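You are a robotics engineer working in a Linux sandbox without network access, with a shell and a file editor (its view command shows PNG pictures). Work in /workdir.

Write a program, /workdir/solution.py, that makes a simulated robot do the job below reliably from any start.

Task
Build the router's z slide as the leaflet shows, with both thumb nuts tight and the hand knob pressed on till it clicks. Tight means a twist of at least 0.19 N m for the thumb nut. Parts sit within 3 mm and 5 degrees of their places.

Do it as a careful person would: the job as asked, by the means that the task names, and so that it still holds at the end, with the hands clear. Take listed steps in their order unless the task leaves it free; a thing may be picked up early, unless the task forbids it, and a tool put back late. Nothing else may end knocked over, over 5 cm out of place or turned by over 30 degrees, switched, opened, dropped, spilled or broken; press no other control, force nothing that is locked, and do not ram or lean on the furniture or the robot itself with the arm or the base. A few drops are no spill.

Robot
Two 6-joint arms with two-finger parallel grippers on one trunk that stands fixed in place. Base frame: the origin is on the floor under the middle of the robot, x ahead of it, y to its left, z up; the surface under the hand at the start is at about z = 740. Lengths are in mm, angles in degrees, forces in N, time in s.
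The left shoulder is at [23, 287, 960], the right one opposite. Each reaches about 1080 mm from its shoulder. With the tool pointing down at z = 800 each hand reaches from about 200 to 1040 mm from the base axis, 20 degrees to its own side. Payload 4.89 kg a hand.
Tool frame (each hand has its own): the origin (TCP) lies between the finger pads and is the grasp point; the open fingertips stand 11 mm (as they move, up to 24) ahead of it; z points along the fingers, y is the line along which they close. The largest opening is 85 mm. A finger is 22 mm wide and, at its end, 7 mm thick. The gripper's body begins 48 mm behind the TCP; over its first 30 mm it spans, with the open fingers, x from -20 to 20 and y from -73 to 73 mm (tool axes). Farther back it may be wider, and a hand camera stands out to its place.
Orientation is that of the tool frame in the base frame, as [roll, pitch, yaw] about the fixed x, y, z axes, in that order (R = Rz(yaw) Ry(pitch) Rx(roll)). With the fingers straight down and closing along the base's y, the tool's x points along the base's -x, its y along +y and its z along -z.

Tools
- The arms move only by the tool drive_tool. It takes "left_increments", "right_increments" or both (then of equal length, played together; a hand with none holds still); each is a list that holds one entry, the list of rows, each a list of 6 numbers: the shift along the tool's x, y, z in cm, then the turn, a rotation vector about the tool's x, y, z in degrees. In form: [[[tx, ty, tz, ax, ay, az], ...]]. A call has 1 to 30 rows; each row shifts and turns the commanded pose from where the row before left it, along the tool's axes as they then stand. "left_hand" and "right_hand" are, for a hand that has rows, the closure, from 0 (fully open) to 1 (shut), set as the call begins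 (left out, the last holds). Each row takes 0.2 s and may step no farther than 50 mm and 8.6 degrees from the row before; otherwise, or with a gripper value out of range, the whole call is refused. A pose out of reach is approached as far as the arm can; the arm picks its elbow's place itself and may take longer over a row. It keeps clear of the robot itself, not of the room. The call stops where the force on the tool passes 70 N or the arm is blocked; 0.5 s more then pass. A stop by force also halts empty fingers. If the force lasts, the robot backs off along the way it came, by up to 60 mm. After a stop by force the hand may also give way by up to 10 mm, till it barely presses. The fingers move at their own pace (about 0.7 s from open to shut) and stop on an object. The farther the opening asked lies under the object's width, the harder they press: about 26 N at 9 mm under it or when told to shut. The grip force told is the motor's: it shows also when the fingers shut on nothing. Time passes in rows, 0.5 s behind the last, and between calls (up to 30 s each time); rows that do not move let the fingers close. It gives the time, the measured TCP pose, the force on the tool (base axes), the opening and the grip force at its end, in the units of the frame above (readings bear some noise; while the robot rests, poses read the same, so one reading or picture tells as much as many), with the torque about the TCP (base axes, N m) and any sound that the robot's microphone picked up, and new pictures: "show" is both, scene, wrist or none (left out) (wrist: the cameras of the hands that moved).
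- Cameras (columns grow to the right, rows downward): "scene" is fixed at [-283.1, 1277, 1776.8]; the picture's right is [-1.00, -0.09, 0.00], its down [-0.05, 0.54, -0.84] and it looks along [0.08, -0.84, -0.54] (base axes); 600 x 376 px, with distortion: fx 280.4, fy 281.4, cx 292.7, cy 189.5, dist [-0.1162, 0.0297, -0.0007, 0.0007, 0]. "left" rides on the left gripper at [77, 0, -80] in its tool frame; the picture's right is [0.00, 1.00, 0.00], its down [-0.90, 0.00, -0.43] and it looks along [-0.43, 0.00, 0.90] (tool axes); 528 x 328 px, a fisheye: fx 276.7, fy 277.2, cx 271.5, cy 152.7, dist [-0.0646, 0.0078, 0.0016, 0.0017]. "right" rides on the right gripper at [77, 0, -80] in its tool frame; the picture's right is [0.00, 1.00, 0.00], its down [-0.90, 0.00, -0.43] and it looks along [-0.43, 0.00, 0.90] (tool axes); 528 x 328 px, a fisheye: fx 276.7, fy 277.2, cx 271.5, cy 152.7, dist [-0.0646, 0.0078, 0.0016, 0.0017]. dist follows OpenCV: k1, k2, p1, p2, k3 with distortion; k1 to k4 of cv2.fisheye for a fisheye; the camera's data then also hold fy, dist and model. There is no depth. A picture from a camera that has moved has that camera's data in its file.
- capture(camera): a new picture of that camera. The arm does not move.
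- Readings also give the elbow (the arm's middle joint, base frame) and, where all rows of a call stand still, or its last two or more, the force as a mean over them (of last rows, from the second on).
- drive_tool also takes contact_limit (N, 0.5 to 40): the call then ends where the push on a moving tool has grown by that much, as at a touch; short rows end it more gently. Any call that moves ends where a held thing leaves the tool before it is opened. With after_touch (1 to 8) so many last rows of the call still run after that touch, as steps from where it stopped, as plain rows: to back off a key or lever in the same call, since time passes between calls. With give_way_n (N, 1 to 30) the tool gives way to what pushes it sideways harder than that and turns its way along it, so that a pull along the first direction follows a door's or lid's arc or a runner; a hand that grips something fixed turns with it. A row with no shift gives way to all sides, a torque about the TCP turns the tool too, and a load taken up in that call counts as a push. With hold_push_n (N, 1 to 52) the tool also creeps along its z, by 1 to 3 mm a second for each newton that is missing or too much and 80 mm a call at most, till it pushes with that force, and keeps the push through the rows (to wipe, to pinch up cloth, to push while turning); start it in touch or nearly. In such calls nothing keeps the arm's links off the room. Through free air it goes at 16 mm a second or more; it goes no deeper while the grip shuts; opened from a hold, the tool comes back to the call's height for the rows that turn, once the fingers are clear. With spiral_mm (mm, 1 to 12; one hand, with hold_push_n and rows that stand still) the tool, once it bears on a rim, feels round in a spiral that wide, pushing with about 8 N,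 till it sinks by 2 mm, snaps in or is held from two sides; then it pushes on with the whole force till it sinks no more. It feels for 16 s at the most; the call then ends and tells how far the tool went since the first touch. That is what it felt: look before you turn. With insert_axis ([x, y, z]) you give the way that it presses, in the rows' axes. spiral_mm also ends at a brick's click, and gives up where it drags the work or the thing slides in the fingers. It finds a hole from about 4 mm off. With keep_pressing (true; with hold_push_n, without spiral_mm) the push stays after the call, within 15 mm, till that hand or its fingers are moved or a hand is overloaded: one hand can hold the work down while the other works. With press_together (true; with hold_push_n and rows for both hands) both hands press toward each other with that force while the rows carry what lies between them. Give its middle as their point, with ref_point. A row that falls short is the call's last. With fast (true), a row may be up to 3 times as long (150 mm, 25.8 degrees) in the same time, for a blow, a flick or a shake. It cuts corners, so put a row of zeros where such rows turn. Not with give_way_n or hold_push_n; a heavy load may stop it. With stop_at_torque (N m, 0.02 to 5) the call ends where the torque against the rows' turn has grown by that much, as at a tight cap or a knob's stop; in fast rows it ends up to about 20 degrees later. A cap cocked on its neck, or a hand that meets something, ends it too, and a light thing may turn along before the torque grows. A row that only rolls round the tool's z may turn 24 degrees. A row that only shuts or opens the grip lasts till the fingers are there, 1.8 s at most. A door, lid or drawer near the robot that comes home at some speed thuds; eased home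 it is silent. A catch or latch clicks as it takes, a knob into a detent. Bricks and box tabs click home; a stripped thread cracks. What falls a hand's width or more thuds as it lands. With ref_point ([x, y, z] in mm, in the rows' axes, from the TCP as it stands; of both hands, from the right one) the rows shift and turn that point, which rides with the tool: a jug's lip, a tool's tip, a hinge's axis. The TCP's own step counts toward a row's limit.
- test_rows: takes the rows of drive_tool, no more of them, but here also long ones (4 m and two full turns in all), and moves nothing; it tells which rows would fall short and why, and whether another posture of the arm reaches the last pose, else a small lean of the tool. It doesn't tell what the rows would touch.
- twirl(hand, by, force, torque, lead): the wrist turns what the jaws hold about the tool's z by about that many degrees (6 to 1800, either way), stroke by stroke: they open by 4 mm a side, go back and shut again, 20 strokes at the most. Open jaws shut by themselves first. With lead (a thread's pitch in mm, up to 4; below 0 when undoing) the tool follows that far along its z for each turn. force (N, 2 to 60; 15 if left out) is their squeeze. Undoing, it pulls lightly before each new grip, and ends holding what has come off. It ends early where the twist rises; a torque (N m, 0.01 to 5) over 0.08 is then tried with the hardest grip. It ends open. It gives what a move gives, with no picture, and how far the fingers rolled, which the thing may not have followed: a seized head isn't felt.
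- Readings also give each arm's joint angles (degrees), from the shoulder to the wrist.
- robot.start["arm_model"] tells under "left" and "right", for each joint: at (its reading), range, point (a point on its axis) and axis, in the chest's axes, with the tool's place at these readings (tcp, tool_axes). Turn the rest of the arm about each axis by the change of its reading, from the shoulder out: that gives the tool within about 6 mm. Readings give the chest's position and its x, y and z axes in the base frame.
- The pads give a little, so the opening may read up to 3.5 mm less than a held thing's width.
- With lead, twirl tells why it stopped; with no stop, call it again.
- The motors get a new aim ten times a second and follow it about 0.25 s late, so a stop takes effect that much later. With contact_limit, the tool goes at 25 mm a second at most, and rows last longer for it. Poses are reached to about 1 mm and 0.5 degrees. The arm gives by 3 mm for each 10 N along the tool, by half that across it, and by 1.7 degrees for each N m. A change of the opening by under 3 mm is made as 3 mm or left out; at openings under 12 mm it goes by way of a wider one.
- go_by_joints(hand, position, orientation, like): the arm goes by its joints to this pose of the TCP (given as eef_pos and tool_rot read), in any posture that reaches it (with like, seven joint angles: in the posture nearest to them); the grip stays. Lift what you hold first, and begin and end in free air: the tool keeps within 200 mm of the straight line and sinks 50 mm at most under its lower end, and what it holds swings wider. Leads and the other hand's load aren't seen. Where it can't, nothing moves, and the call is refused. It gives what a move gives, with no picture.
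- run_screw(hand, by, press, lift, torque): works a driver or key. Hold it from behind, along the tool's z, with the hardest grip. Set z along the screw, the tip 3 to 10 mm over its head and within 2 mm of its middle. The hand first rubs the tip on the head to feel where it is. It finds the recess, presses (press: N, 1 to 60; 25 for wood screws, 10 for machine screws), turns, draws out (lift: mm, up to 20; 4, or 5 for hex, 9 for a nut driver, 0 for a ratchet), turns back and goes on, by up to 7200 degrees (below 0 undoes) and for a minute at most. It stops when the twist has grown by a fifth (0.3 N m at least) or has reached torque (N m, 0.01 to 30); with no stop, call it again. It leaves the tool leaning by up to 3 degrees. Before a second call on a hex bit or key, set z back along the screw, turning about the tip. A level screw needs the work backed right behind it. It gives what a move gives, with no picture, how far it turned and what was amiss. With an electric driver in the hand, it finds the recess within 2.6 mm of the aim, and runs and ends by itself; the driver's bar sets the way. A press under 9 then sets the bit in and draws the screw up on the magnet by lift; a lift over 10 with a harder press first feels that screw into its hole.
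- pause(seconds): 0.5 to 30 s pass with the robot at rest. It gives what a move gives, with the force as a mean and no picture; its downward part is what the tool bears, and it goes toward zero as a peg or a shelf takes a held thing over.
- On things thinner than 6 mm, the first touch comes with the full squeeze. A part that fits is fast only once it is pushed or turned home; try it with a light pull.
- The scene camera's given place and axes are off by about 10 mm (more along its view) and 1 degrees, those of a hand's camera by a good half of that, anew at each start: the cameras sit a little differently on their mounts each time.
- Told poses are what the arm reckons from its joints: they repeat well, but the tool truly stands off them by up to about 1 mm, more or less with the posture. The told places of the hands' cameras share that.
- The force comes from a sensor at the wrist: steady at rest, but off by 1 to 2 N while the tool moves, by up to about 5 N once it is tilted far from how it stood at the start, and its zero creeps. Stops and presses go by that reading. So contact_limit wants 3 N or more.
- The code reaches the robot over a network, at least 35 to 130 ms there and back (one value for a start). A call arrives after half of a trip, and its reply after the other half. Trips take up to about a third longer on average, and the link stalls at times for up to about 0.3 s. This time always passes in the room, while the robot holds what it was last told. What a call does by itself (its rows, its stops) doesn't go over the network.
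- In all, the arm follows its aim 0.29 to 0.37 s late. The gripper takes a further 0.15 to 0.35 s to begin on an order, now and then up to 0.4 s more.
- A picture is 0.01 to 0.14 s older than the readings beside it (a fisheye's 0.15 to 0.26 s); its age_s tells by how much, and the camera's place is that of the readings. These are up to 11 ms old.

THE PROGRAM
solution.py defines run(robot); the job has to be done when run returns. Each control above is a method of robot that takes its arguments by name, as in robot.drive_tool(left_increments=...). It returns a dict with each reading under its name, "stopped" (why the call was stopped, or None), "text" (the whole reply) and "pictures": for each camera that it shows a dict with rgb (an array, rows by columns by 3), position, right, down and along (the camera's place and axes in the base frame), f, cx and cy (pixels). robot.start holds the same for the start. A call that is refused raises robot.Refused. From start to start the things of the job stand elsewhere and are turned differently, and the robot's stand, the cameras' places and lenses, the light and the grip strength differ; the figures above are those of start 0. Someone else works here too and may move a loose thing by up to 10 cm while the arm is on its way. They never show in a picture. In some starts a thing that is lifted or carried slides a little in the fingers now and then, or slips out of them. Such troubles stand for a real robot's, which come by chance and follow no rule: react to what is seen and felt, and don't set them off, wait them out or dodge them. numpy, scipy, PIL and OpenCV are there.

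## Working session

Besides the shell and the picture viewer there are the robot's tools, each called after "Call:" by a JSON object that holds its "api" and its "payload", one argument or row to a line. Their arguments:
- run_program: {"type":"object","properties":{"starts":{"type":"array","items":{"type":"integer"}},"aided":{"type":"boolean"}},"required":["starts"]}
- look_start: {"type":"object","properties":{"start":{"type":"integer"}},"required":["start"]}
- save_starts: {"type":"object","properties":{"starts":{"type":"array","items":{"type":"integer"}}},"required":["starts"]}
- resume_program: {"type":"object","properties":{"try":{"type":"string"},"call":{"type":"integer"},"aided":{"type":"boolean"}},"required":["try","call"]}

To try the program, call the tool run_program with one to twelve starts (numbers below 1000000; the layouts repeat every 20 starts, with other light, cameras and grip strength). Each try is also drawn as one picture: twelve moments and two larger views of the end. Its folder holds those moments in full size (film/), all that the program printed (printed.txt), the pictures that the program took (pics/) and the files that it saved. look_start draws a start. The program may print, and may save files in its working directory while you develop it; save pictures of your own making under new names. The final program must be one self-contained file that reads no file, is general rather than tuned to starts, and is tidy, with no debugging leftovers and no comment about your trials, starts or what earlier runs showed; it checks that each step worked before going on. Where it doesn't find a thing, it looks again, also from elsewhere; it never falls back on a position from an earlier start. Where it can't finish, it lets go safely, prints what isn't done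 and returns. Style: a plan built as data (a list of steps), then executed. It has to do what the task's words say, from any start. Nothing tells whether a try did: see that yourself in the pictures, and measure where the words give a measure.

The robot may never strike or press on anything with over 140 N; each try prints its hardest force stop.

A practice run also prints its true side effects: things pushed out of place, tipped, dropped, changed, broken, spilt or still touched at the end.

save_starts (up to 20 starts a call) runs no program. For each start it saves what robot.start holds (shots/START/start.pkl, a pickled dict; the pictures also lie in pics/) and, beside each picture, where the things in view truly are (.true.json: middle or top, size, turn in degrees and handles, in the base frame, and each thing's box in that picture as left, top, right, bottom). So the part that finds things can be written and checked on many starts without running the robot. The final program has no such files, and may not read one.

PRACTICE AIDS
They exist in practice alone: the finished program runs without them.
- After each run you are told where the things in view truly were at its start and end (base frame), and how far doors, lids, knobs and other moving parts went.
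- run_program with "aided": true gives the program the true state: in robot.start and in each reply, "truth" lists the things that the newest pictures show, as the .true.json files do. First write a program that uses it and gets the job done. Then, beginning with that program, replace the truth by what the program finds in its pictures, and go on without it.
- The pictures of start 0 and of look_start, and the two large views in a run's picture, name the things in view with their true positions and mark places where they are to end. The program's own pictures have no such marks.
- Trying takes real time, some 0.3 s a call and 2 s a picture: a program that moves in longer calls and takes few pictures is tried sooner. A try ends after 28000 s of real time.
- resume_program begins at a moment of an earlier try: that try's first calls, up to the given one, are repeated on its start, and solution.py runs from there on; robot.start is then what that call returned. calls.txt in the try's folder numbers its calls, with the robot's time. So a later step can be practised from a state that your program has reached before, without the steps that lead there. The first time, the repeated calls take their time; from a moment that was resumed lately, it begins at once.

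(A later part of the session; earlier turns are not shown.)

View /workdir/runs/002_start1/pics/000_left.png

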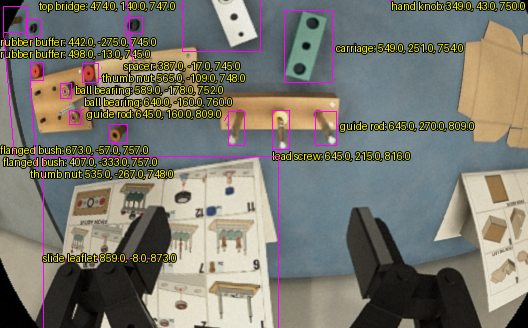

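```bash
cd /workdir; cat > tab.py <<'E'
import json,pickle
for s in range(20):
    T={}
    for c in ['left','right','scene']:
        for t in json.load(open(f'shots/{s}/pics/000_{c}.true.json'))['things']:
            T[(t['name'],tuple(t['centre']))]=t
    d=pickle.load(open(f'shots/{s}/start.pkl','rb'))
    print('== start',s,d['left_eef_pos'],d['right_eef_pos'],d['chest position'])
    for k in sorted(T):
        t=T[k]; print('   ',t['name'],t['centre'],t['size'] if s<2 or 'leaf' in t['name'] else '',t['yaw'],t['tilt'],t['foot_top_z'],{a:b for a,b in t.items() if a not in('name','centre','size','yaw','tilt','foot_top_z','box')} or '')
E
python3 tab.py
```

```text
== start 0 [541.3, 146.1, 1146.2] [596.8, -306.1, 1107.6] [0.1, -0.1, 960.0]
    ball bearing [783.0, -206.0, 755.0] [22.0, 22.0, 7.0] -83.0 19 [747.0, 762.0] 
    ball bearing [827.0, -178.0, 752.0] [22.0, 22.0, 7.0] -86.0 0 [748.0, 755.0] 
    carriage [716.0, 241.0, 754.0] [96.0, 36.0, 28.0] 9.0 0 [740.0, 768.0] 
    flanged bush [691.0, -72.0, 757.0] [22.0, 22.0, 35.0] 165.0 0 [740.0, 775.0] 
    flanged bush [991.0, -247.0, 757.0] [22.0, 22.0, 35.0] -39.0 0 [740.0, 775.0] 
    guide rod [845.0, 160.0, 809.0] [10.0, 10.0, 122.0] -90.0 0 [748.0, 870.0] 
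    guide rod [845.0, 270.0, 809.0] [10.0, 10.0, 122.0] -90.0 0 [748.0, 870.0] 
    hand knob [870.0, -14.0, 750.0] [38.0, 38.0, 20.0] -6.0 0 [740.0, 760.0] 
    lead screw [845.0, 215.0, 816.0] [22.0, 22.0, 136.0] -90.0 0 [748.0, 884.0] 
    rubber buffer [792.0, -262.0, 753.0] [20.0, 20.0, 10.0] 91.0 0 [748.0, 758.0] 
    rubber buffer [881.0, 42.0, 745.0] [20.0, 20.0, 10.0] -39.0 0 [740.0, 750.0] 
    spacer [685.0, -126.0, 745.0] [16.0, 16.0, 10.0] -65.0 0 [740.0, 750.0] 
    thumb nut [627.0, -21.0, 748.0] [26.0, 26.0, 15.0] 125.0 0 [740.0, 755.0] 
    thumb nut [660.0, -209.0, 748.0] [26.0, 26.0, 15.0] -152.0 0 [740.0, 755.0] 
    top bridge [653.0, 48.0, 747.0] [148.0, 40.0, 14.0] 11.0 0 [740.0, 754.0] 
== start 1 [609.0, 195.6, 1060.9] [555.6, -261.0, 1120.0] [0.1, -0.1, 959.9]
    ball bearing [589.0, -178.0, 752.0] [22.0, 22.0, 7.0] -77.0 0 [748.0, 755.0] 
    ball bearing [640.0, -160.0, 760.0] [22.0, 22.0, 7.0] -90.0 0 [756.0, 763.0] 
    carriage [549.0, 251.0, 754.0] [96.0, 36.0, 28.0] 166.0 0 [740.0, 768.0] 
    flanged bush [407.0, -333.0, 757.0] [22.0, 22.0, 35.0] -105.0 0 [740.0, 775.0] 
    flanged bush [673.0, -57.0, 757.0] [22.0, 22.0, 35.0] 175.0 0 [740.0, 775.0] 
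    guide rod [645.0, 160.0, 809.0] [10.0, 10.0, 122.0] -90.0 0 [748.0, 870.0] 
    guide rod [645.0, 270.0, 809.0] [10.0, 10.0, 122.0] -90.0 0 [748.0, 870.0] 
    hand knob [349.0, 43.0, 750.0] [38.0, 38.0, 20.0] 117.0 0 [740.0, 760.0] 
    lead screw [645.0, 215.0, 816.0] [22.0, 22.0, 136.0] -90.0 0 [748.0, 884.0] 
    rubber buffer [442.0, -275.0, 745.0] [20.0, 20.0, 10.0] -133.0 0 [740.0, 750.0] 
    rubber buffer [498.0, -13.0, 745.0] [20.0, 20.0, 10.0] -92.0 0 [740.0, 750.0] 
    slide leaflet [859.0, -8.0, 873.0] [420.0, 193.0, 265.0] -80.0 0 [740.0, 1005.0] 
    spacer [387.0, -17.0, 745.0] [16.0, 16.0, 10.0] -16.0 0 [740.0, 750.0] 
    thumb nut [535.0, -267.0, 748.0] [26.0, 26.0, 15.0] 133.0 0 [740.0, 755.0] 
    thumb nut [565.0, -109.0, 748.0] [26.0, 26.0, 15.0] -131.0 0 [740.0, 755.0] 
    top bridge [474.0, 140.0, 747.0] [148.0, 40.0, 14.0] -160.0 0 [740.0, 754.0] 
== start 2 [511.5, 229.3, 1146.4] [614.2, -297.9, 1100.5] [0.1, 0.2, 960.1]
    ball bearing [692.0, -210.0, 754.0]  -80.0 15 [747.0, 761.0] 
    ball bearing [720.0, -155.0, 752.0]  -91.0 0 [748.0, 755.0] 
    carriage [520.0, -30.0, 754.0]  169.0 0 [740.0, 768.0] 
    flanged bush [781.0, -19.0, 757.0]  -153.0 0 [740.0, 775.0] 
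    flanged bush [785.0, -322.0, 757.0]  -3.0 0 [740.0, 775.0] 
    guide rod [745.0, 160.0, 809.0]  -90.0 0 [748.0, 870.0] 
    guide rod [745.0, 270.0, 809.0]  -90.0 0 [748.0, 870.0] 
    hand knob [528.0, -316.0, 750.0]  72.0 0 [740.0, 760.0] 
    lead screw [745.0, 215.0, 816.0]  -90.0 0 [748.0, 884.0] 
    rubber buffer [755.0, -73.0, 745.0]  -89.0 0 [740.0, 750.0] 
    rubber buffer [900.0, -281.0, 745.0]  44.0 0 [740.0, 750.0] 
    spacer [614.0, -86.0, 745.0]  -109.0 0 [740.0, 750.0] 
    thumb nut [655.0, 112.0, 748.0]  -126.0 0 [740.0, 755.0] 
    thumb nut [820.0, -159.0, 748.0]  164.0 0 [740.0, 755.0] 
    top bridge [824.0, 124.0, 747.0]  89.0 0 [740.0, 754.0] 
== start 3 [617.8, 237.4, 1117.7] [531.2, -178.5, 1122.0] [0.2, -0.1, 959.9]
    ball bearing [785.0, -126.0, 755.0]  -83.0 24 [747.0, 764.0] 
    ball bearing [838.0, -125.0, 756.0]  -84.0 28 [746.0, 765.0] 
    carriage [708.0, 195.0, 754.0]  -80.0 0 [740.0, 768.0] 
    flanged bush [687.0, 1.0, 757.0]  56.0 0 [740.0, 775.0] 
    flanged bush [880.0, -19.0, 757.0]  -150.0 0 [740.0, 775.0] 
    guide rod [845.0, 210.0, 809.0]  -90.0 0 [748.0, 870.0] 
    guide rod [845.0, 320.0, 809.0]  -90.0 0 [748.0, 870.0] 
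    hand knob [640.0, -142.0, 750.0]  -5.0 0 [740.0, 760.0] 
    lead screw [845.0, 265.0, 816.0]  -90.0 0 [748.0, 884.0] 
    rubber buffer [597.0, 136.0, 745.0]  -100.0 0 [740.0, 750.0] 
    rubber buffer [653.0, 100.0, 745.0]  -6.0 0 [740.0, 750.0] 
    spacer [646.0, 48.0, 745.0]  -137.0 0 [740.0, 750.0] 
    thumb nut [664.0, -211.0, 748.0]  -119.0 0 [740.0, 755.0] 
    thumb nut [794.0, -280.0, 748.0]  -52.0 0 [740.0, 755.0] 
    top bridge [610.0, 306.0, 747.0]  -109.0 0 [740.0, 754.0] 
== start 4 [530.1, 418.8, 1089.7] [612.8, -110.0, 1068.2] [0.2, 0.1, 960.2]
    ball bearing [631.0, -27.0, 755.0]  -78.0 24 [747.0, 764.0] 
    ball bearing [674.0, -28.0, 752.0]  -94.0 0 [748.0, 755.0] 
    carriage [566.0, 273.0, 754.0]  -130.0 0 [740.0, 768.0] 
    flanged bush [444.0, -27.0, 757.0]  -168.0 0 [740.0, 775.0] 
    flanged bush [544.0, 149.0, 757.0]  -51.0 0 [740.0, 775.0] 
    guide rod [695.0, 310.0, 809.0]  -90.0 0 [748.0, 870.0] 
    guide rod [695.0, 420.0, 809.0]  -90.0 0 [748.0, 870.0] 
    hand knob [722.0, 53.0, 750.0]  123.0 0 [740.0, 760.0] 
    lead screw [695.0, 365.0, 816.0]  -90.0 0 [748.0, 884.0] 
    rubber buffer [446.0, 101.0, 745.0]  130.0 0 [740.0, 750.0] 
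    rubber buffer [614.0, -192.0, 745.0]  -15.0 0 [740.0, 750.0] 
    slide leaflet [942.0, 70.0, 873.0] [420.0, 193.0, 265.0] -93.0 0 [740.0, 1005.0] 
    spacer [449.0, 35.0, 745.0]  160.0 0 [740.0, 750.0] 
    thumb nut [472.0, 174.0, 748.0]  161.0 0 [740.0, 755.0] 
    thumb nut [496.0, -202.0, 748.0]  154.0 0 [740.0, 755.0] 
    top bridge [505.0, 470.0, 747.0]  -57.0 0 [740.0, 754.0] 
== start 5 [541.0, 145.2, 1111.8] [650.2, -387.0, 1095.7] [-0.1, -0.0, 959.9]
    ball bearing [730.0, -160.0, 760.0]  -90.0 0 [756.0, 763.0] 
    ball bearing [778.0, -192.0, 752.0]  -99.0 0 [748.0, 755.0] 
    carriage [597.0, 193.0, 754.0]  -82.0 0 [740.0, 768.0] 
    flanged bush [632.0, -165.0, 750.0]  -108.0 83 [736.0, 764.0] 
    flanged bush [838.0, -75.0, 757.0]  -135.0 0 [740.0, 775.0] 
    guide rod [795.0, 160.0, 809.0]  -90.0 0 [748.0, 870.0] 
    guide rod [795.0, 270.0, 809.0]  -90.0 0 [748.0, 870.0] 
    hand knob [709.0, 176.0, 750.0]  -32.0 0 [740.0, 760.0] 
    lead screw [795.0, 215.0, 816.0]  -90.0 0 [748.0, 884.0] 
    rubber buffer [706.0, -345.0, 745.0]  102.0 0 [740.0, 750.0] 
    rubber buffer [885.0, -75.0, 745.0]  5.0 0 [740.0, 750.0] 
    spacer [613.0, -132.0, 745.0]  70.0 0 [740.0, 750.0] 
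    thumb nut [539.0, -72.0, 748.0]  -86.0 0 [740.0, 755.0] 
    thumb nut [674.0, 112.0, 748.0]  11.0 0 [740.0, 755.0] 
    top bridge [616.0, 22.0, 747.0]  179.0 0 [740.0, 754.0] 
== start 6 [599.8, 252.6, 1053.1] [524.9, -196.5, 1099.9] [-0.2, 0.1, 959.9]
    ball bearing [593.0, -106.0, 752.0]  -85.0 0 [748.0, 755.0] 
    ball bearing [640.0, -60.0, 760.0]  -90.0 0 [756.0, 763.0] 
    carriage [691.0, 85.0, 754.0]  -139.0 0 [740.0, 768.0] 
    flanged bush [442.0, -13.0, 757.0]  -132.0 0 [740.0, 775.0] 
    flanged bush [485.0, -190.0, 757.0]  -150.0 0 [740.0, 775.0] 
    guide rod [645.0, 260.0, 809.0]  -90.0 0 [748.0, 870.0] 
    guide rod [645.0, 370.0, 809.0]  -90.0 0 [748.0, 870.0] 
    hand knob [442.0, 50.0, 750.0]  -79.0 0 [740.0, 760.0] 
    lead screw [645.0, 315.0, 816.0]  -90.0 0 [748.0, 884.0] 
    rubber buffer [481.0, 185.0, 745.0]  121.0 0 [740.0, 750.0] 
    rubber buffer [705.0, 191.0, 745.0]  -148.0 0 [740.0, 750.0] 
    slide leaflet [858.0, 195.0, 873.0] [420.0, 193.0, 265.0] -92.0 0 [740.0, 1005.0] 
    spacer [697.0, -46.0, 745.0]  37.0 0 [740.0, 750.0] 
    thumb nut [481.0, -242.0, 748.0]  -167.0 0 [740.0, 755.0] 
    thumb nut [621.0, -236.0, 748.0]  -32.0 0 [740.0, 755.0] 
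    top bridge [556.0, 447.0, 747.0]  166.0 0 [740.0, 754.0] 
== start 7 [535.9, 284.0, 1075.7] [539.0, -152.5, 1103.0] [0.1, 0.1, 960.0]
    ball bearing [688.0, -111.0, 755.0]  -83.0 19 [747.0, 763.0] 
    ball bearing [732.0, -100.0, 752.0]  -79.0 0 [748.0, 755.0] 
    carriage [843.0, 376.0, 754.0]  -37.0 0 [740.0, 768.0] 
    flanged bush [760.0, 43.0, 757.0]  -35.0 0 [740.0, 775.0] 
    flanged bush [823.0, 16.0, 757.0]  179.0 0 [740.0, 775.0] 
    guide rod [745.0, 260.0, 809.0]  -90.0 0 [748.0, 870.0] 
    guide rod [745.0, 370.0, 809.0]  -90.0 0 [748.0, 870.0] 
    hand knob [519.0, -95.0, 750.0]  -128.0 0 [740.0, 760.0] 
    lead screw [745.0, 315.0, 816.0]  -90.0 0 [748.0, 884.0] 
    rubber buffer [476.0, -37.0, 745.0]  -12.0 0 [740.0, 750.0] 
    rubber buffer [594.0, -241.0, 745.0]  141.0 0 [740.0, 750.0] 
    spacer [781.0, -16.0, 745.0]  168.0 0 [740.0, 750.0] 
    thumb nut [524.0, -175.0, 748.0]  19.0 0 [740.0, 755.0] 
    thumb nut [645.0, 224.0, 748.0]  -173.0 0 [740.0, 755.0] 
    top bridge [560.0, 30.0, 747.0]  107.0 0 [740.0, 754.0] 
== start 8 [579.9, 195.5, 1110.5] [466.7, -309.2, 1154.6] [-0.1, -0.1, 959.9]
    ball bearing [741.0, -196.0, 752.0]  -86.0 0 [748.0, 755.0] 
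    ball bearing [790.0, -160.0, 760.0]  -90.0 0 [756.0, 763.0] 
    carriage [622.0, 89.0, 754.0]  0.0 0 [740.0, 768.0] 
    flanged bush [605.0, -241.0, 757.0]  103.0 0 [740.0, 775.0] 
    flanged bush [891.0, -143.0, 757.0]  -93.0 0 [740.0, 775.0] 
    guide rod [795.0, 160.0, 809.0]  -90.0 0 [748.0, 870.0] 
    guide rod [795.0, 270.0, 809.0]  -90.0 0 [748.0, 870.0] 
    hand knob [653.0, -43.0, 750.0]  -7.0 0 [740.0, 760.0] 
    lead screw [795.0, 215.0, 816.0]  -90.0 0 [748.0, 884.0] 
    rubber buffer [562.0, -242.0, 745.0]  68.0 0 [740.0, 750.0] 
    rubber buffer [623.0, -175.0, 745.0]  159.0 0 [740.0, 750.0] 
    spacer [632.0, -136.0, 745.0]  34.0 0 [740.0, 750.0] 
    thumb nut [545.0, 22.0, 748.0]  87.0 0 [740.0, 755.0] 
    thumb nut [816.0, 12.0, 748.0]  158.0 0 [740.0, 755.0] 
    top bridge [658.0, 222.0, 747.0]  156.0 0 [740.0, 754.0] 
== start 9 [530.0, 183.4, 1110.9] [578.8, -179.5, 1092.7] [-0.1, -0.0, 960.0]
    ball bearing [732.0, -76.0, 756.0]  -86.0 26 [747.0, 764.0] 
    ball bearing [790.0, -60.0, 760.0]  -90.0 0 [756.0, 763.0] 
    carriage [639.0, 461.0, 754.0]  -170.0 0 [740.0, 768.0] 
    flanged bush [614.0, -14.0, 757.0]  24.0 0 [740.0, 775.0] 
    flanged bush [885.0, -220.0, 757.0]  54.0 0 [740.0, 775.0] 
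    guide rod [795.0, 260.0, 809.0]  -90.0 0 [748.0, 870.0] 
    guide rod [795.0, 370.0, 809.0]  -90.0 0 [748.0, 870.0] 
    hand knob [523.0, 83.0, 750.0]  89.0 0 [740.0, 760.0] 
    lead screw [795.0, 315.0, 816.0]  -90.0 0 [748.0, 884.0] 
    rubber buffer [688.0, -163.0, 745.0]  -130.0 0 [740.0, 750.0] 
    rubber buffer [867.0, 40.0, 745.0]  49.0 0 [740.0, 750.0] 
    spacer [569.0, -91.0, 745.0]  60.0 0 [740.0, 750.0] 
    thumb nut [712.0, -225.0, 748.0]  -16.0 0 [740.0, 755.0] 
    thumb nut [808.0, -14.0, 748.0]  -49.0 0 [740.0, 755.0] 
    top bridge [620.0, 96.0, 747.0]  -120.0 0 [740.0, 754.0] 
== start 10 [493.4, 266.5, 1099.3] [629.3, -318.9, 1063.7] [-0.0, 0.1, 959.9]
    ball bearing [856.0, -105.0, 752.0]  -101.0 0 [748.0, 755.0] 
    carriage [737.0, 158.0, 754.0]  81.0 0 [740.0, 768.0] 
    flanged bush [754.0, -37.0, 757.0]  -132.0 0 [740.0, 775.0] 
    flanged bush [756.0, -167.0, 757.0]  114.0 0 [740.0, 775.0] 
    guide rod [895.0, 260.0, 809.0]  -90.0 0 [748.0, 870.0] 
    guide rod [895.0, 370.0, 809.0]  -90.0 0 [748.0, 870.0] 
    hand knob [825.0, -242.0, 750.0]  -98.0 0 [740.0, 760.0] 
    lead screw [895.0, 315.0, 816.0]  -90.0 0 [748.0, 884.0] 
    rubber buffer [713.0, -226.0, 745.0]  -61.0 0 [740.0, 750.0] 
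    rubber buffer [950.0, -169.0, 745.0]  -91.0 0 [740.0, 750.0] 
    spacer [669.0, -121.0, 745.0]  -155.0 0 [740.0, 750.0] 
    thumb nut [644.0, 57.0, 748.0]  -131.0 0 [740.0, 755.0] 
    thumb nut [930.0, 3.0, 748.0]  -5.0 0 [740.0, 755.0] 
    top bridge [702.0, 338.0, 747.0]  -57.0 0 [740.0, 754.0] 
== start 11 [538.8, 155.2, 1072.7] [588.8, -307.7, 1118.0] [0.1, 0.0, 960.0]
    ball bearing [740.0, -127.0, 752.0]  -90.0 0 [748.0, 755.0] 
    ball bearing [788.0, -126.0, 756.0]  -93.0 25 [747.0, 764.0] 
    carriage [644.0, 67.0, 754.0]  -51.0 0 [740.0, 768.0] 
    flanged bush [642.0, -175.0, 757.0]  -119.0 0 [740.0, 775.0] 
    flanged bush [679.0, -36.0, 757.0]  65.0 0 [740.0, 775.0] 
    guide rod [795.0, 210.0, 809.0]  -90.0 0 [748.0, 870.0] 
    guide rod [795.0, 320.0, 809.0]  -90.0 0 [748.0, 870.0] 
    hand knob [935.0, -257.0, 750.0]  -12.0 0 [740.0, 760.0] 
    lead screw [795.0, 265.0, 816.0]  -90.0 0 [748.0, 884.0] 
    rubber buffer [617.0, -32.0, 745.0]  96.0 0 [740.0, 750.0] 
    rubber buffer [836.0, -10.0, 745.0]  58.0 0 [740.0, 750.0] 
    spacer [534.0, -67.0, 745.0]  -50.0 0 [740.0, 750.0] 
    thumb nut [607.0, -107.0, 748.0]  51.0 0 [740.0, 755.0] 
    thumb nut [672.0, -279.0, 748.0]  -106.0 0 [740.0, 755.0] 
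    top bridge [638.0, 242.0, 747.0]  -42.0 0 [740.0, 754.0] 
== start 12 [520.3, 208.4, 1053.0] [497.7, -257.6, 1135.4] [0.2, -0.0, 960.1]
    ball bearing [582.0, -198.0, 752.0]  -86.0 0 [748.0, 755.0] 
    ball bearing [630.0, -196.0, 752.0]  -81.0 0 [748.0, 755.0] 
    carriage [425.0, 304.0, 754.0]  72.0 0 [740.0, 768.0] 
    flanged bush [678.0, 64.0, 757.0]  40.0 0 [740.0, 775.0] 
    flanged bush [821.0, -295.0, 757.0]  -161.0 0 [740.0, 775.0] 
    guide rod [645.0, 160.0, 809.0]  -90.0 0 [748.0, 870.0] 
    guide rod [645.0, 270.0, 809.0]  -90.0 0 [748.0, 870.0] 
    hand knob [514.0, 109.0, 750.0]  -120.0 0 [740.0, 760.0] 
    lead screw [645.0, 215.0, 816.0]  -90.0 0 [748.0, 884.0] 
    rubber buffer [494.0, -142.0, 745.0]  -121.0 0 [740.0, 750.0] 
    rubber buffer [763.0, -78.0, 745.0]  -88.0 0 [740.0, 750.0] 
    spacer [468.0, 12.0, 745.0]  116.0 0 [740.0, 750.0] 
    thumb nut [387.0, -242.0, 748.0]  52.0 0 [740.0, 755.0] 
    thumb nut [391.0, 68.0, 748.0]  133.0 0 [740.0, 755.0] 
    top bridge [573.0, 380.0, 747.0]  41.0 0 [740.0, 754.0] 
== start 13 [539.8, 151.3, 1100.1] [557.7, -300.5, 1145.5] [0.0, 0.0, 959.8]
    ball bearing [764.0, -207.0, 752.0]  -76.0 0 [748.0, 755.0] 
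    ball bearing [790.0, -160.0, 760.0]  -90.0 0 [756.0, 763.0] 
    carriage [910.0, 273.0, 754.0]  145.0 0 [740.0, 768.0] 
    flanged bush [642.0, -216.0, 757.0]  -21.0 0 [740.0, 775.0] 
    flanged bush [872.0, -256.0, 757.0]  -12.0 0 [740.0, 775.0] 
    guide rod [795.0, 160.0, 809.0]  -90.0 0 [748.0, 870.0] 
    guide rod [795.0, 270.0, 809.0]  -90.0 0 [748.0, 870.0] 
    hand knob [667.0, -268.0, 750.0]  86.0 0 [740.0, 760.0] 
    lead screw [795.0, 215.0, 816.0]  -90.0 0 [748.0, 884.0] 
    rubber buffer [602.0, 73.0, 745.0]  -154.0 0 [740.0, 750.0] 
    rubber buffer [653.0, -97.0, 745.0]  -72.0 0 [740.0, 750.0] 
    spacer [846.0, -212.0, 745.0]  -160.0 0 [740.0, 750.0] 
    thumb nut [670.0, -40.0, 748.0]  121.0 0 [740.0, 755.0] 
    thumb nut [878.0, 34.0, 748.0]  136.0 0 [740.0, 755.0] 
    top bridge [646.0, 225.0, 747.0]  79.0 0 [740.0, 754.0] 
== start 14 [660.4, 231.1, 1072.6] [585.2, -304.1, 1064.3] [-0.2, -0.1, 960.0]
    ball bearing [701.0, -99.0, 752.0]  -82.0 0 [748.0, 755.0] 
    ball bearing [704.0, -57.0, 752.0]  -84.0 0 [748.0, 755.0] 
    carriage [509.0, 252.0, 754.0]  -120.0 0 [740.0, 768.0] 
    flanged bush [589.0, -26.0, 757.0]  -17.0 0 [740.0, 775.0] 
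    flanged bush [855.0, -63.0, 757.0]  49.0 0 [740.0, 775.0] 
    guide rod [745.0, 260.0, 809.0]  -90.0 0 [748.0, 870.0] 
    guide rod [745.0, 370.0, 809.0]  -90.0 0 [748.0, 870.0] 
    hand knob [521.0, -180.0, 750.0]  -44.0 0 [740.0, 760.0] 
    lead screw [745.0, 315.0, 816.0]  -90.0 0 [748.0, 884.0] 
    rubber buffer [594.0, 22.0, 745.0]  80.0 0 [740.0, 750.0] 
    rubber buffer [775.0, -2.0, 745.0]  92.0 0 [740.0, 750.0] 
    slide leaflet [952.0, 215.0, 873.0] [420.0, 193.0, 265.0] -77.0 0 [740.0, 1005.0] 
    spacer [525.0, -47.0, 745.0]  -29.0 0 [740.0, 750.0] 
    thumb nut [492.0, 167.0, 748.0]  103.0 0 [740.0, 755.0] 
    thumb nut [588.0, -234.0, 748.0]  116.0 0 [740.0, 755.0] 
    top bridge [638.0, 273.0, 747.0]  96.0 0 [740.0, 754.0] 
== start 15 [567.9, 344.3, 1075.5] [535.1, -164.4, 1134.3] [0.0, -0.1, 960.1]
    ball bearing [734.0, -103.0, 754.0]  -104.0 15 [748.0, 760.0] 
    ball bearing [775.0, -103.0, 752.0]  -80.0 0 [748.0, 755.0] 
    carriage [661.0, 327.0, 754.0]  72.0 0 [740.0, 768.0] 
    flanged bush [632.0, 110.0, 757.0]  9.0 0 [740.0, 775.0] 
    flanged bush [636.0, 28.0, 757.0]  -72.0 0 [740.0, 775.0] 
    guide rod [795.0, 260.0, 809.0]  -90.0 0 [748.0, 870.0] 
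    guide rod [795.0, 370.0, 809.0]  -90.0 0 [748.0, 870.0] 
    hand knob [573.0, 104.0, 750.0]  -14.0 0 [740.0, 760.0] 
    lead screw [795.0, 315.0, 816.0]  -90.0 0 [748.0, 884.0] 
    rubber buffer [585.0, -101.0, 745.0]  166.0 0 [740.0, 750.0] 
    rubber buffer [766.0, -247.0, 745.0]  -7.0 0 [740.0, 750.0] 
    spacer [562.0, -21.0, 745.0]  -156.0 0 [740.0, 750.0] 
    thumb nut [751.0, -14.0, 748.0]  -33.0 0 [740.0, 755.0] 
    thumb nut [806.0, 164.0, 748.0]  159.0 0 [740.0, 755.0] 
    top bridge [601.0, 213.0, 747.0]  177.0 0 [740.0, 754.0] 
== start 16 [594.2, 264.0, 1155.6] [621.1, -250.5, 1100.7] [0.0, 0.1, 959.9]
    ball bearing [697.0, -162.0, 755.0]  -91.0 24 [747.0, 764.0] 
    ball bearing [737.0, -205.0, 754.0]  -75.0 17 [748.0, 761.0] 
    carriage [560.0, -12.0, 754.0]  -102.0 0 [740.0, 768.0] 
    flanged bush [528.0, -145.0, 757.0]  173.0 0 [740.0, 775.0] 
    flanged bush [572.0, -194.0, 757.0]  -58.0 0 [740.0, 775.0] 
    guide rod [745.0, 160.0, 809.0]  -90.0 0 [748.0, 870.0] 
    guide rod [745.0, 270.0, 809.0]  -90.0 0 [748.0, 870.0] 
    hand knob [522.0, -235.0, 750.0]  179.0 0 [740.0, 760.0] 
    lead screw [745.0, 215.0, 816.0]  -90.0 0 [748.0, 884.0] 
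    rubber buffer [463.0, -142.0, 745.0]  12.0 0 [740.0, 750.0] 
    rubber buffer [808.0, -133.0, 745.0]  134.0 0 [740.0, 750.0] 
    spacer [807.0, -89.0, 745.0]  -46.0 0 [740.0, 750.0] 
    thumb nut [607.0, -138.0, 748.0]  175.0 0 [740.0, 755.0] 
    thumb nut [816.0, -31.0, 748.0]  -133.0 0 [740.0, 755.0] 
    top bridge [826.0, 173.0, 747.0]  99.0 0 [740.0, 754.0] 
== start 17 [519.0, 212.3, 1127.4] [514.0, -223.5, 1089.7] [0.0, 0.1, 960.1]
    ball bearing [699.0, -117.0, 752.0]  -97.0 0 [748.0, 755.0] 
    ball bearing [740.0, -110.0, 760.0]  -90.0 0 [756.0, 763.0] 
    carriage [869.0, 233.0, 754.0]  28.0 0 [740.0, 768.0] 
    flanged bush [535.0, -147.0, 757.0]  71.0 0 [740.0, 775.0] 
    flanged bush [630.0, 28.0, 757.0]  63.0 0 [740.0, 775.0] 
    guide rod [745.0, 210.0, 809.0]  -90.0 0 [748.0, 870.0] 
    guide rod [745.0, 320.0, 809.0]  -90.0 0 [748.0, 870.0] 
    hand knob [508.0, 22.0, 750.0]  -65.0 0 [740.0, 760.0] 
    lead screw [745.0, 265.0, 816.0]  -90.0 0 [748.0, 884.0] 
    rubber buffer [580.0, 114.0, 745.0]  -135.0 0 [740.0, 750.0] 
    rubber buffer [807.0, -229.0, 745.0]  54.0 0 [740.0, 750.0] 
    spacer [775.0, -56.0, 745.0]  -178.0 0 [740.0, 750.0] 
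    thumb nut [534.0, 84.0, 748.0]  -5.0 0 [740.0, 755.0] 
    thumb nut [775.0, -12.0, 748.0]  119.0 0 [740.0, 755.0] 
    top bridge [597.0, 205.0, 747.0]  -17.0 0 [740.0, 754.0] 
== start 18 [545.8, 129.6, 1129.8] [613.5, -395.8, 1084.2] [-0.3, -0.0, 960.0]
    ball bearing [782.0, -187.0, 752.0]  -89.0 0 [748.0, 755.0] 
    ball bearing [830.0, -179.0, 752.0]  -86.0 0 [748.0, 755.0] 
    carriage [641.0, 217.0, 754.0]  -94.0 0 [740.0, 768.0] 
    flanged bush [692.0, -145.0, 757.0]  -37.0 0 [740.0, 775.0] 
    flanged bush [913.0, -171.0, 757.0]  79.0 0 [740.0, 775.0] 
    guide rod [845.0, 160.0, 809.0]  -90.0 0 [748.0, 870.0] 
    guide rod [845.0, 270.0, 809.0]  -90.0 0 [748.0, 870.0] 
    hand knob [687.0, -257.0, 750.0]  -72.0 0 [740.0, 760.0] 
    lead screw [845.0, 215.0, 816.0]  -90.0 0 [748.0, 884.0] 
    rubber buffer [648.0, -71.0, 745.0]  -81.0 0 [740.0, 750.0] 
    rubber buffer [737.0, -144.0, 745.0]  96.0 0 [740.0, 750.0] 
    spacer [1010.0, -296.0, 745.0]  76.0 0 [740.0, 750.0] 
    thumb nut [723.0, -326.0, 748.0]  -86.0 0 [740.0, 755.0] 
    thumb nut [902.0, -249.0, 748.0]  -6.0 0 [740.0, 755.0] 
    top bridge [742.0, 142.0, 747.0]  66.0 0 [740.0, 754.0] 
== start 19 [541.5, 145.3, 1071.6] [573.5, -260.4, 1120.0] [-0.0, -0.0, 960.1]
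    ball bearing [738.0, -148.0, 752.0]  -96.0 0 [748.0, 755.0] 
    ball bearing [783.0, -156.0, 754.0]  -74.0 17 [747.0, 762.0] 
    carriage [857.0, 96.0, 754.0]  94.0 0 [740.0, 768.0] 
    flanged bush [555.0, -293.0, 757.0]  -160.0 0 [740.0, 775.0] 
    flanged bush [599.0, -171.0, 757.0]  -83.0 0 [740.0, 775.0] 
    guide rod [795.0, 210.0, 809.0]  -90.0 0 [748.0, 870.0] 
    guide rod [795.0, 320.0, 809.0]  -90.0 0 [748.0, 870.0] 
    hand knob [688.0, 164.0, 750.0]  -142.0 0 [740.0, 760.0] 
    lead screw [795.0, 265.0, 816.0]  -90.0 0 [748.0, 884.0] 
    rubber buffer [586.0, -119.0, 745.0]  -79.0 0 [740.0, 750.0] 
    rubber buffer [752.0, -67.0, 745.0]  -60.0 0 [740.0, 750.0] 
    spacer [603.0, 138.0, 745.0]  34.0 0 [740.0, 750.0] 
    thumb nut [664.0, -174.0, 748.0]  -137.0 0 [740.0, 755.0] 
    thumb nut [828.0, 11.0, 748.0]  10.0 0 [740.0, 755.0] 
    top bridge [637.0, 348.0, 747.0]  -32.0 0 [740.0, 754.0] 
```

```bash
cd /workdir; mkdir -p v; cat > mont.py <<'E'
import pickle,cv2,numpy as np
for g in range(4):
    rows=[]
    for s in range(g*5,g*5+5):
        d=pickle.load(open(f'shots/{s}/start.pkl','rb'))
        rows.append(np.hstack([d['pictures'][c]['rgb'][:328,:528] for c in ['right','left','scene']]))
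    cv2.imwrite(f'v/m{g}.png',np.vstack(rows)[...,::-1])
E
python3 mont.py
```

```text
(no output)
```

View /workdir/v/m0.png

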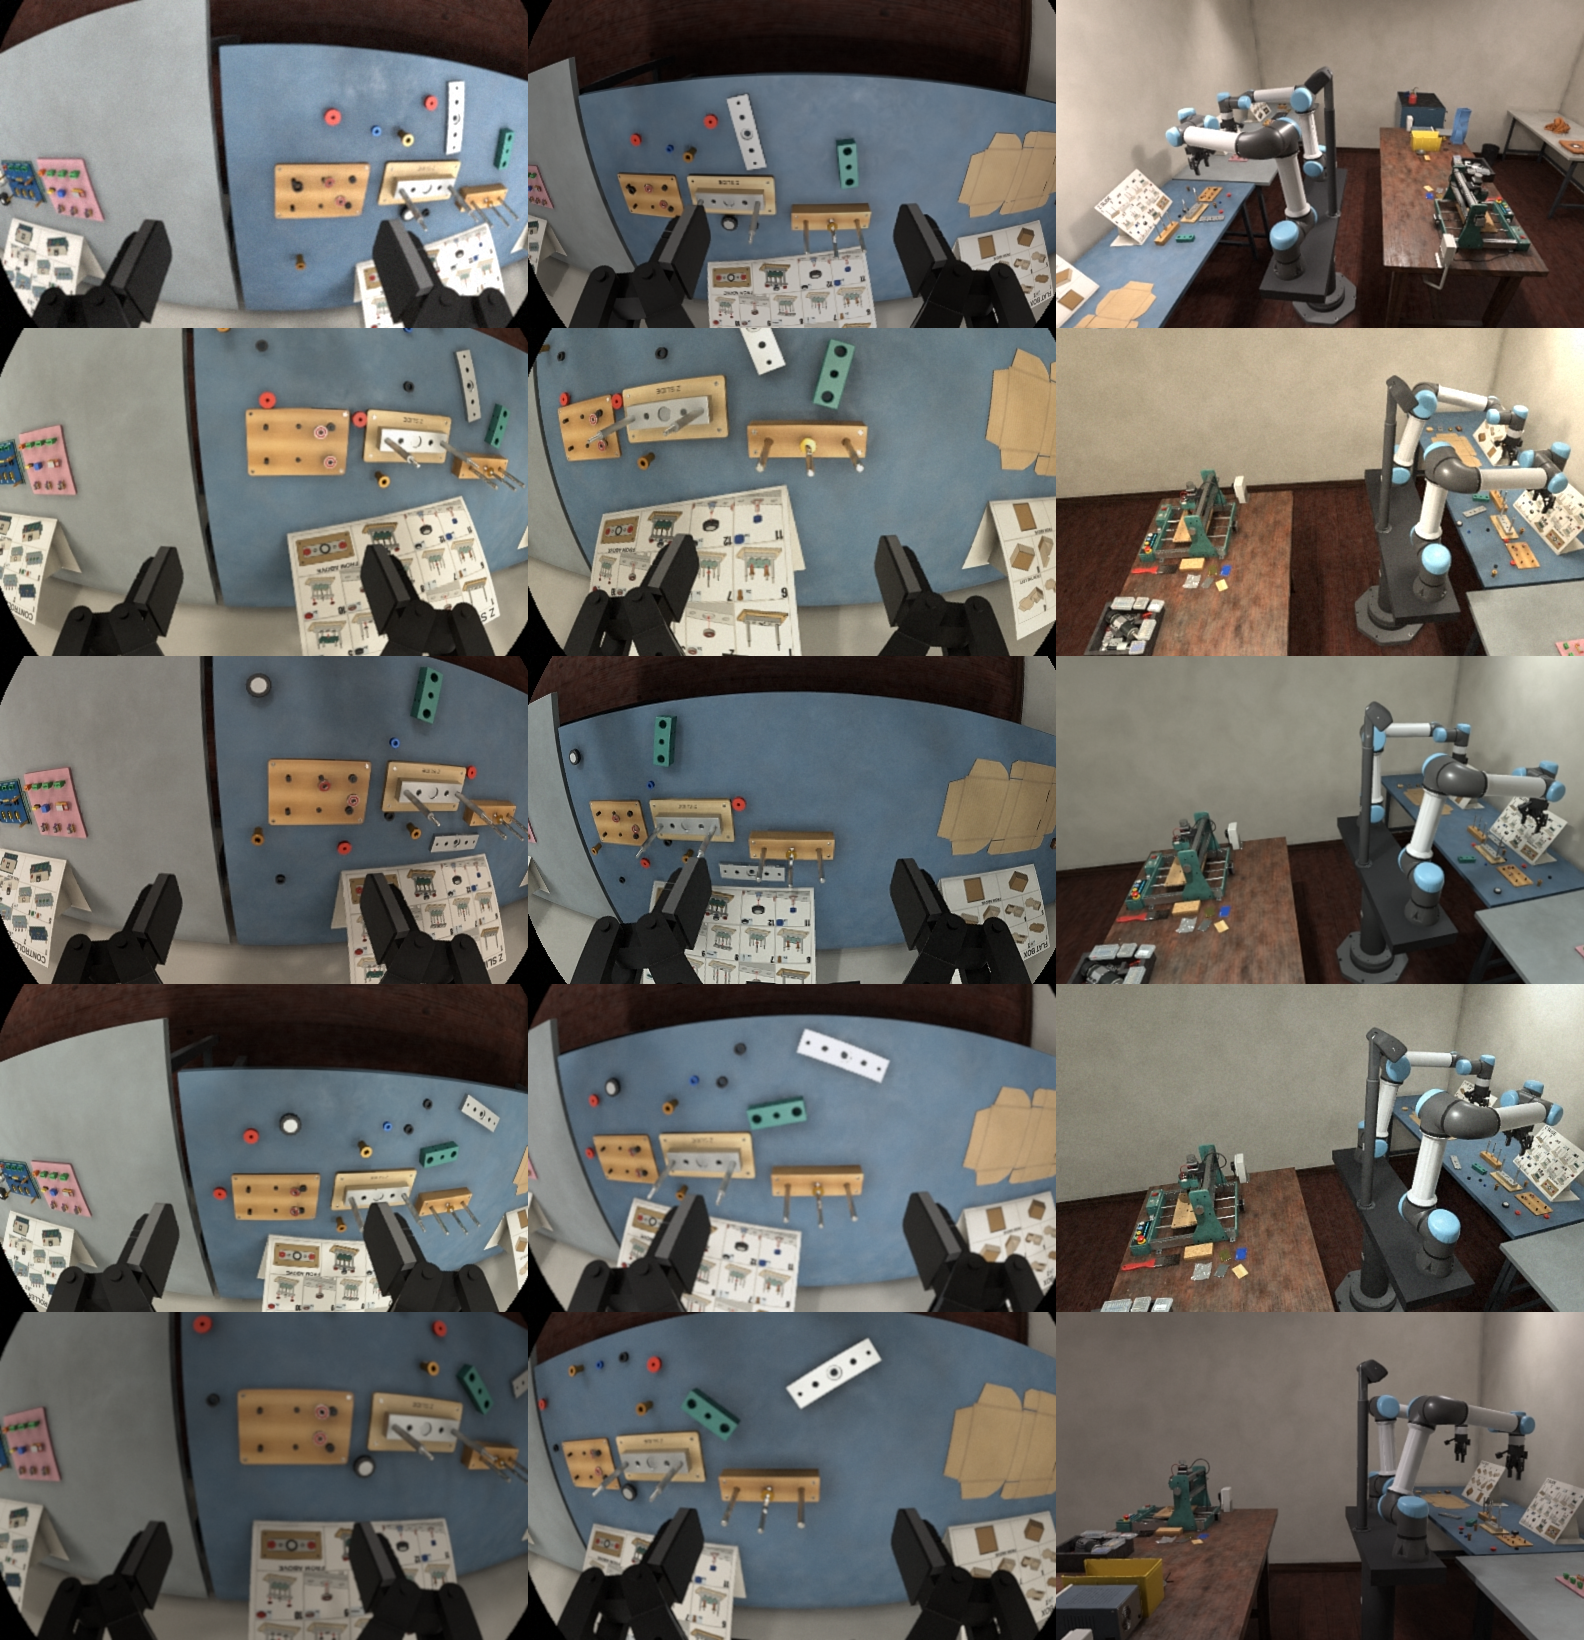

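```bash
cd /workdir; mkdir -p dev; cat > dev/lib0.py <<'E'
import numpy as np, cv2, pickle
from scipy.spatial.transform import Rotation as Rot

DOWN = np.array([[-1., 0, 0], [0, 1, 0], [0, 0, -1]])
def rz(a): return Rot.from_euler('z', a, degrees=True).as_matrix()
def ry(a): return Rot.from_euler('y', a, degrees=True).as_matrix()
def rx(a): return Rot.from_euler('x', a, degrees=True).as_matrix()
CAM = np.array([77., 0, -80])

class Arm:
    def __init__(s, robot, side):
        s.robot, s.side = robot, side
        s.last = robot.start
    @property
    def p(s): return np.array(s.last[s.side + '_eef_pos'], float)
    @property
    def R(s): return Rot.from_euler('xyz', s.last[s.side + '_tool_rot'], degrees=True).as_matrix()
    @property
    def f(s): return np.array(s.last[s.side + '_wrist_force'], float)
    @property
    def tq(s): return np.array(s.last[s.side + '_wrist_torque'], float)
    @property
    def w(s): return s.last[s.side + '_grip_width']
    def rows(s, p, R=None, step=40., turn=8., p0=None, R0=None):
        p0 = s.p if p0 is None else p0
        R0 = s.R if R0 is None else R0
        R = R0 if R is None else R
        p = np.array(p, float)
        rv = Rot.from_matrix(R0.T @ R).as_rotvec(degrees=True)
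        n = int(max(1, np.ceil(np.linalg.norm(p - p0) / step), np.ceil(np.linalg.norm(rv) / turn)))
        out = []
        for i in range(n):
            Ri = R0 @ Rot.from_rotvec(rv * i / n, degrees=True).as_matrix()
            out.append([float(v) for v in (*(Ri.T @ (p - p0) / n / 10), *(rv / n))])
        return out
    def drive(s, rows, hand=None, **kw):
        a = {s.side + '_increments': [rows]}
        if hand is not None: a[s.side + '_hand'] = float(hand)
        s.last = s.robot.drive_tool(**a, **kw)
        return s.last
    def go(s, p, R=None, step=40., turn=8., hand=None, **kw):
        rows = s.rows(p, R, step, turn)
        for i in range(0, len(rows), 30):
            r = s.drive(rows[i:i + 30], hand, **kw)
            if r['stopped']: print('STOP', r['stopped']); break
        return r
    def snap(s, name=None):
        r = s.robot.capture(camera=s.side)
        pic = r['pictures'][s.side]
        if name:
            pickle.dump(dict(pic=pic, p=s.p, R=s.R, w=s.w, truth=r.get('truth')), open(name + '.pkl', 'wb'))
        return pic
    def st(s):
        return f"t={s.last['clock']:.1f} p={s.p} r={s.last[s.side+'_tool_rot']} f={s.f} tq={s.tq} w={s.w} g={s.last[s.side+'_grasp_force']} stop={s.last['stopped']}"
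E
cat > dev/e1.py <<'E'
def run(robot):
    a = Arm(robot, 'right'); l = Arm(robot, 'left')
    l.go(l.p + [-50, 200, 0])
    c = np.array([859., -8, 873]); yaw = 10
    R = rz(yaw) @ ry(-32) @ DOWN
    along = R @ np.array([-.43, 0, .9])
    side = rz(yaw) @ np.array([0, 1., 0])
    up = np.cross(along, side)
    print(along, up)
    k = 0
    for d, u, v in [(300, 0, 0), (210, -120, 70), (210, 0, 70), (210, 120, 70)]:
        cam = c - along * d + side * u + up * v
        p = cam - R @ CAM
        r = a.go(p, R)
        print(p, a.st())
        if k == 0: print(r['text']); print(r.keys())
        a.snap(f'leaf{k}'); k += 1
E
cat dev/lib0.py dev/e1.py > solution.py
```

```text
(no output)
```

Call:
{"api": "run_program", "payload": {
  "starts": [1],
  "aided": true
}}

```text
start 1: the program ran to its end; ended at 9 s after 9 calls; force stops 0; side effects: none; picture: runs/003_start1/film.png
truly, at the start (base frame, mm): ball bearing middle [589.0, -178.0, 752.0], turned -77.0 degrees; guide rod middle [645.0, 270.0, 809.0], turned -90.0 degrees; rubber buffer middle [442.0, -275.0, 745.0], turned -133.0 degrees; flanged bush middle [673.0, -57.0, 757.0], turned 175.0 degrees; ball bearing middle [640.0, -160.0, 760.0], turned -90.0 degrees; guide rod middle [645.0, 160.0, 809.0], turned -90.0 degrees; rubber buffer middle [498.0, -13.0, 745.0], turned -92.0 degrees; flanged bush middle [407.0, -333.0, 757.0], turned -105.0 degrees; carriage middle [549.0, 251.0, 754.0], turned 166.0 degrees; lead screw middle [645.0, 215.0, 816.0], turned -90.0 degrees; top bridge middle [474.0, 140.0, 747.0], turned -160.0 degrees; spacer middle [387.0, -17.0, 745.0], turned -16.0 degrees; thumb nut middle [565.0, -109.0, 748.0], turned -131.0 degrees; thumb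 nut middle [535.0, -267.0, 748.0], turned 133.0 degrees; hand knob middle [349.0, 43.0, 750.0], turned 117.0 degrees; slide leaflet middle [859.0, -8.0, 873.0], turned -80.0 degrees
truly, at the end (base frame, mm): ball bearing middle [589.0, -178.0, 752.0], turned -77.0 degrees; guide rod middle [645.0, 270.0, 809.0], turned -90.0 degrees; rubber buffer middle [442.0, -275.0, 745.0], turned -133.0 degrees; flanged bush middle [673.0, -57.0, 757.0], turned 175.0 degrees; ball bearing middle [640.0, -160.0, 760.0], turned -90.0 degrees; guide rod middle [645.0, 160.0, 809.0], turned -90.0 degrees; rubber buffer middle [498.0, -13.0, 745.0], turned -92.0 degrees; flanged bush middle [407.0, -333.0, 757.0], turned -105.0 degrees; carriage middle [549.0, 251.0, 754.0], turned 166.0 degrees; lead screw middle [645.0, 215.0, 816.0], turned -90.0 degrees; top bridge middle [474.0, 140.0, 747.0], turned -160.0 degrees; spacer middle [387.0, -17.0, 745.0], turned -16.0 degrees; thumb nut middle [565.0, -109.0, 748.0], turned -131.0 degrees; thumb nut middle [535.0, -267.0, 748.0], turned 133.0 degrees; hand knob middle [349.0, 43.0, 750.0], turned 117.0 degrees; slide leaflet middle [859.0, -8.0, 873.0], turned -80.0 degrees
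truly, parts that move: flat box lid flap turns from 90 (shut) to 0 (open) degrees: 0 at the start, 0 to 0 on the way, 0 at the end
[ 0.82880241  0.14614023 -0.535378  ] [0.52724441 0.09296741 0.84158802]
[ 716.41642034  -33.1413321  1006.57333653] t=4.3 p=[ 716.3  -32.9 1006.4] r=[-179.8, 31.8, -170.0] f=[ 0.6 -0.1  0.5] tq=[-0.03  0.12  0.03] w=85.2 g=0.1 stop=None
clock: 4.3
left_eef_pos: [558.7, 395.9, 1060.9]
left_tool_rot: [-180.0, -0.1, 179.9]
left_wrist_force: [-0.1, 0.3, 0.4]
left_wrist_torque: [-0.03, -0.02, -0.01]
left_grip_width: 85.2
left_grasp_force: 0.1
left_joint angles: [-12.8, -0.3, 0.0, 102.4, 102.0, 90.0, -12.8]
left_elbow: [59.2, 413.2, 1384.9]
right_eef_pos: [716.3, -32.9, 1006.4]
right_tool_rot: [-179.8, 31.8, -170.0]
right_wrist_force: [0.6, -0.1, 0.5]
right_wrist_torque: [-0.03, 0.12, 0.03]
right_grip_width: 85.2
right_grasp_force: 0.1
right_joint angles: [22.5, 27.3, 0.0, 89.6, 148.0, 96.7, 10.7]
right_elbow: [237.0, -339.2, 1338.1]
right joints allow a turn about the tool's z of: [160.0, -180.0]
chest position: [0.1, -0.0, 959.9]
chest axes: [[1.0, 0.0001, 0.0], [-0.0001, 1.0, 0.0], [0.0, 0.0, 1.0]]
dict_keys(['stopped', 'text', 'clock', 'left_eef_pos', 'left_tool_rot', 'left_wrist_force', 'left_wrist_torque', 'left_grip_width', 'left_grasp_force', 'left_joint angles', 'left_elbow', 'right_eef_pos', 'right_tool_rot', 'right_wrist_force', 'right_wrist_torque', 'right_grip_width', 'right_grasp_force', 'right_joint angles', 'right_elbow', "right joints allow a turn about the tool's z of", 'chest position', 'chest axes', 'truth', 'pictures'])
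[ 848.75352677 -131.65792311 1017.30047761] t=6.1 p=[ 849.4 -131.1 1017. ] r=[179.7, 32.1, -170.1] f=[ 0.1 -0.1  0.6] tq=[-0.04  0.08  0.04] w=85.2 g=0.0 stop=None
[ 827.91574545  -13.48099275 1017.30047761] t=7.6 p=[ 827.3  -13.8 1017.3] r=[-179.8, 32.2, -169.9] f=[ 0.4 -0.1  0.6] tq=[-0.03  0.1   0.03] w=85.2 g=0.1 stop=None
[ 807.07796413  104.69593761 1017.30047761] t=9.2 p=[ 807.   105.2 1017.3] r=[-179.9, 32.0, -169.9] f=[0.  0.1 0.4] tq=[-0.06  0.05  0.01] w=85.2 g=0.0 stop=None
```

```bash
cd /workdir; ls -R runs/003_start1; cat runs/003_start1/calls.txt; cat > dev/leafv.py <<'E'
import pickle,cv2,glob,sys
for f in sorted(glob.glob('runs/003_start1/**/leaf*.pkl',recursive=True)):
    d=pickle.load(open(f,'rb')); im=d['pic']['rgb'][::-1,::-1,::-1]
    cv2.imwrite('v/'+f.split('/')[-1][:-4]+'.png',cv2.resize(im,None,fx=3,fy=3,interpolation=cv2.INTER_CUBIC))
E
python3 dev/leafv.py; ls v
```

```text
runs/003_start1:
calls.txt
film
film.png
leaf0.pkl
leaf1.pkl
leaf2.pkl
leaf3.pkl
pics
printed.txt
solution.py

runs/003_start1/film:
00_0s.png
01_0s.png
02_0s.png
03_6s.png
04_6s.png
05_6s.png
06_6s.png
07_6s.png
08_6s.png
09_9s.png
10_9s.png
11_9s.png

runs/003_start1/pics:
000_left.json
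000_left.png
000_right.json
000_right.png
000_scene.json
000_scene.png
003_right.json
003_right.png
006_right.json
006_right.png
008_right.json
008_right.png
010_right.json
010_right.png
1 1.9 s drive_tool
2 4.3 s drive_tool
3 4.4 s capture
4 6.1 s drive_tool
5 6.2 s capture
6 7.6 s drive_tool
7 7.6 s capture
8 9.2 s drive_tool
9 9.3 s capture
leaf0.png
leaf1.png
leaf2.png
leaf3.png
m0.png
m1.png
m2.png
m3.png
```

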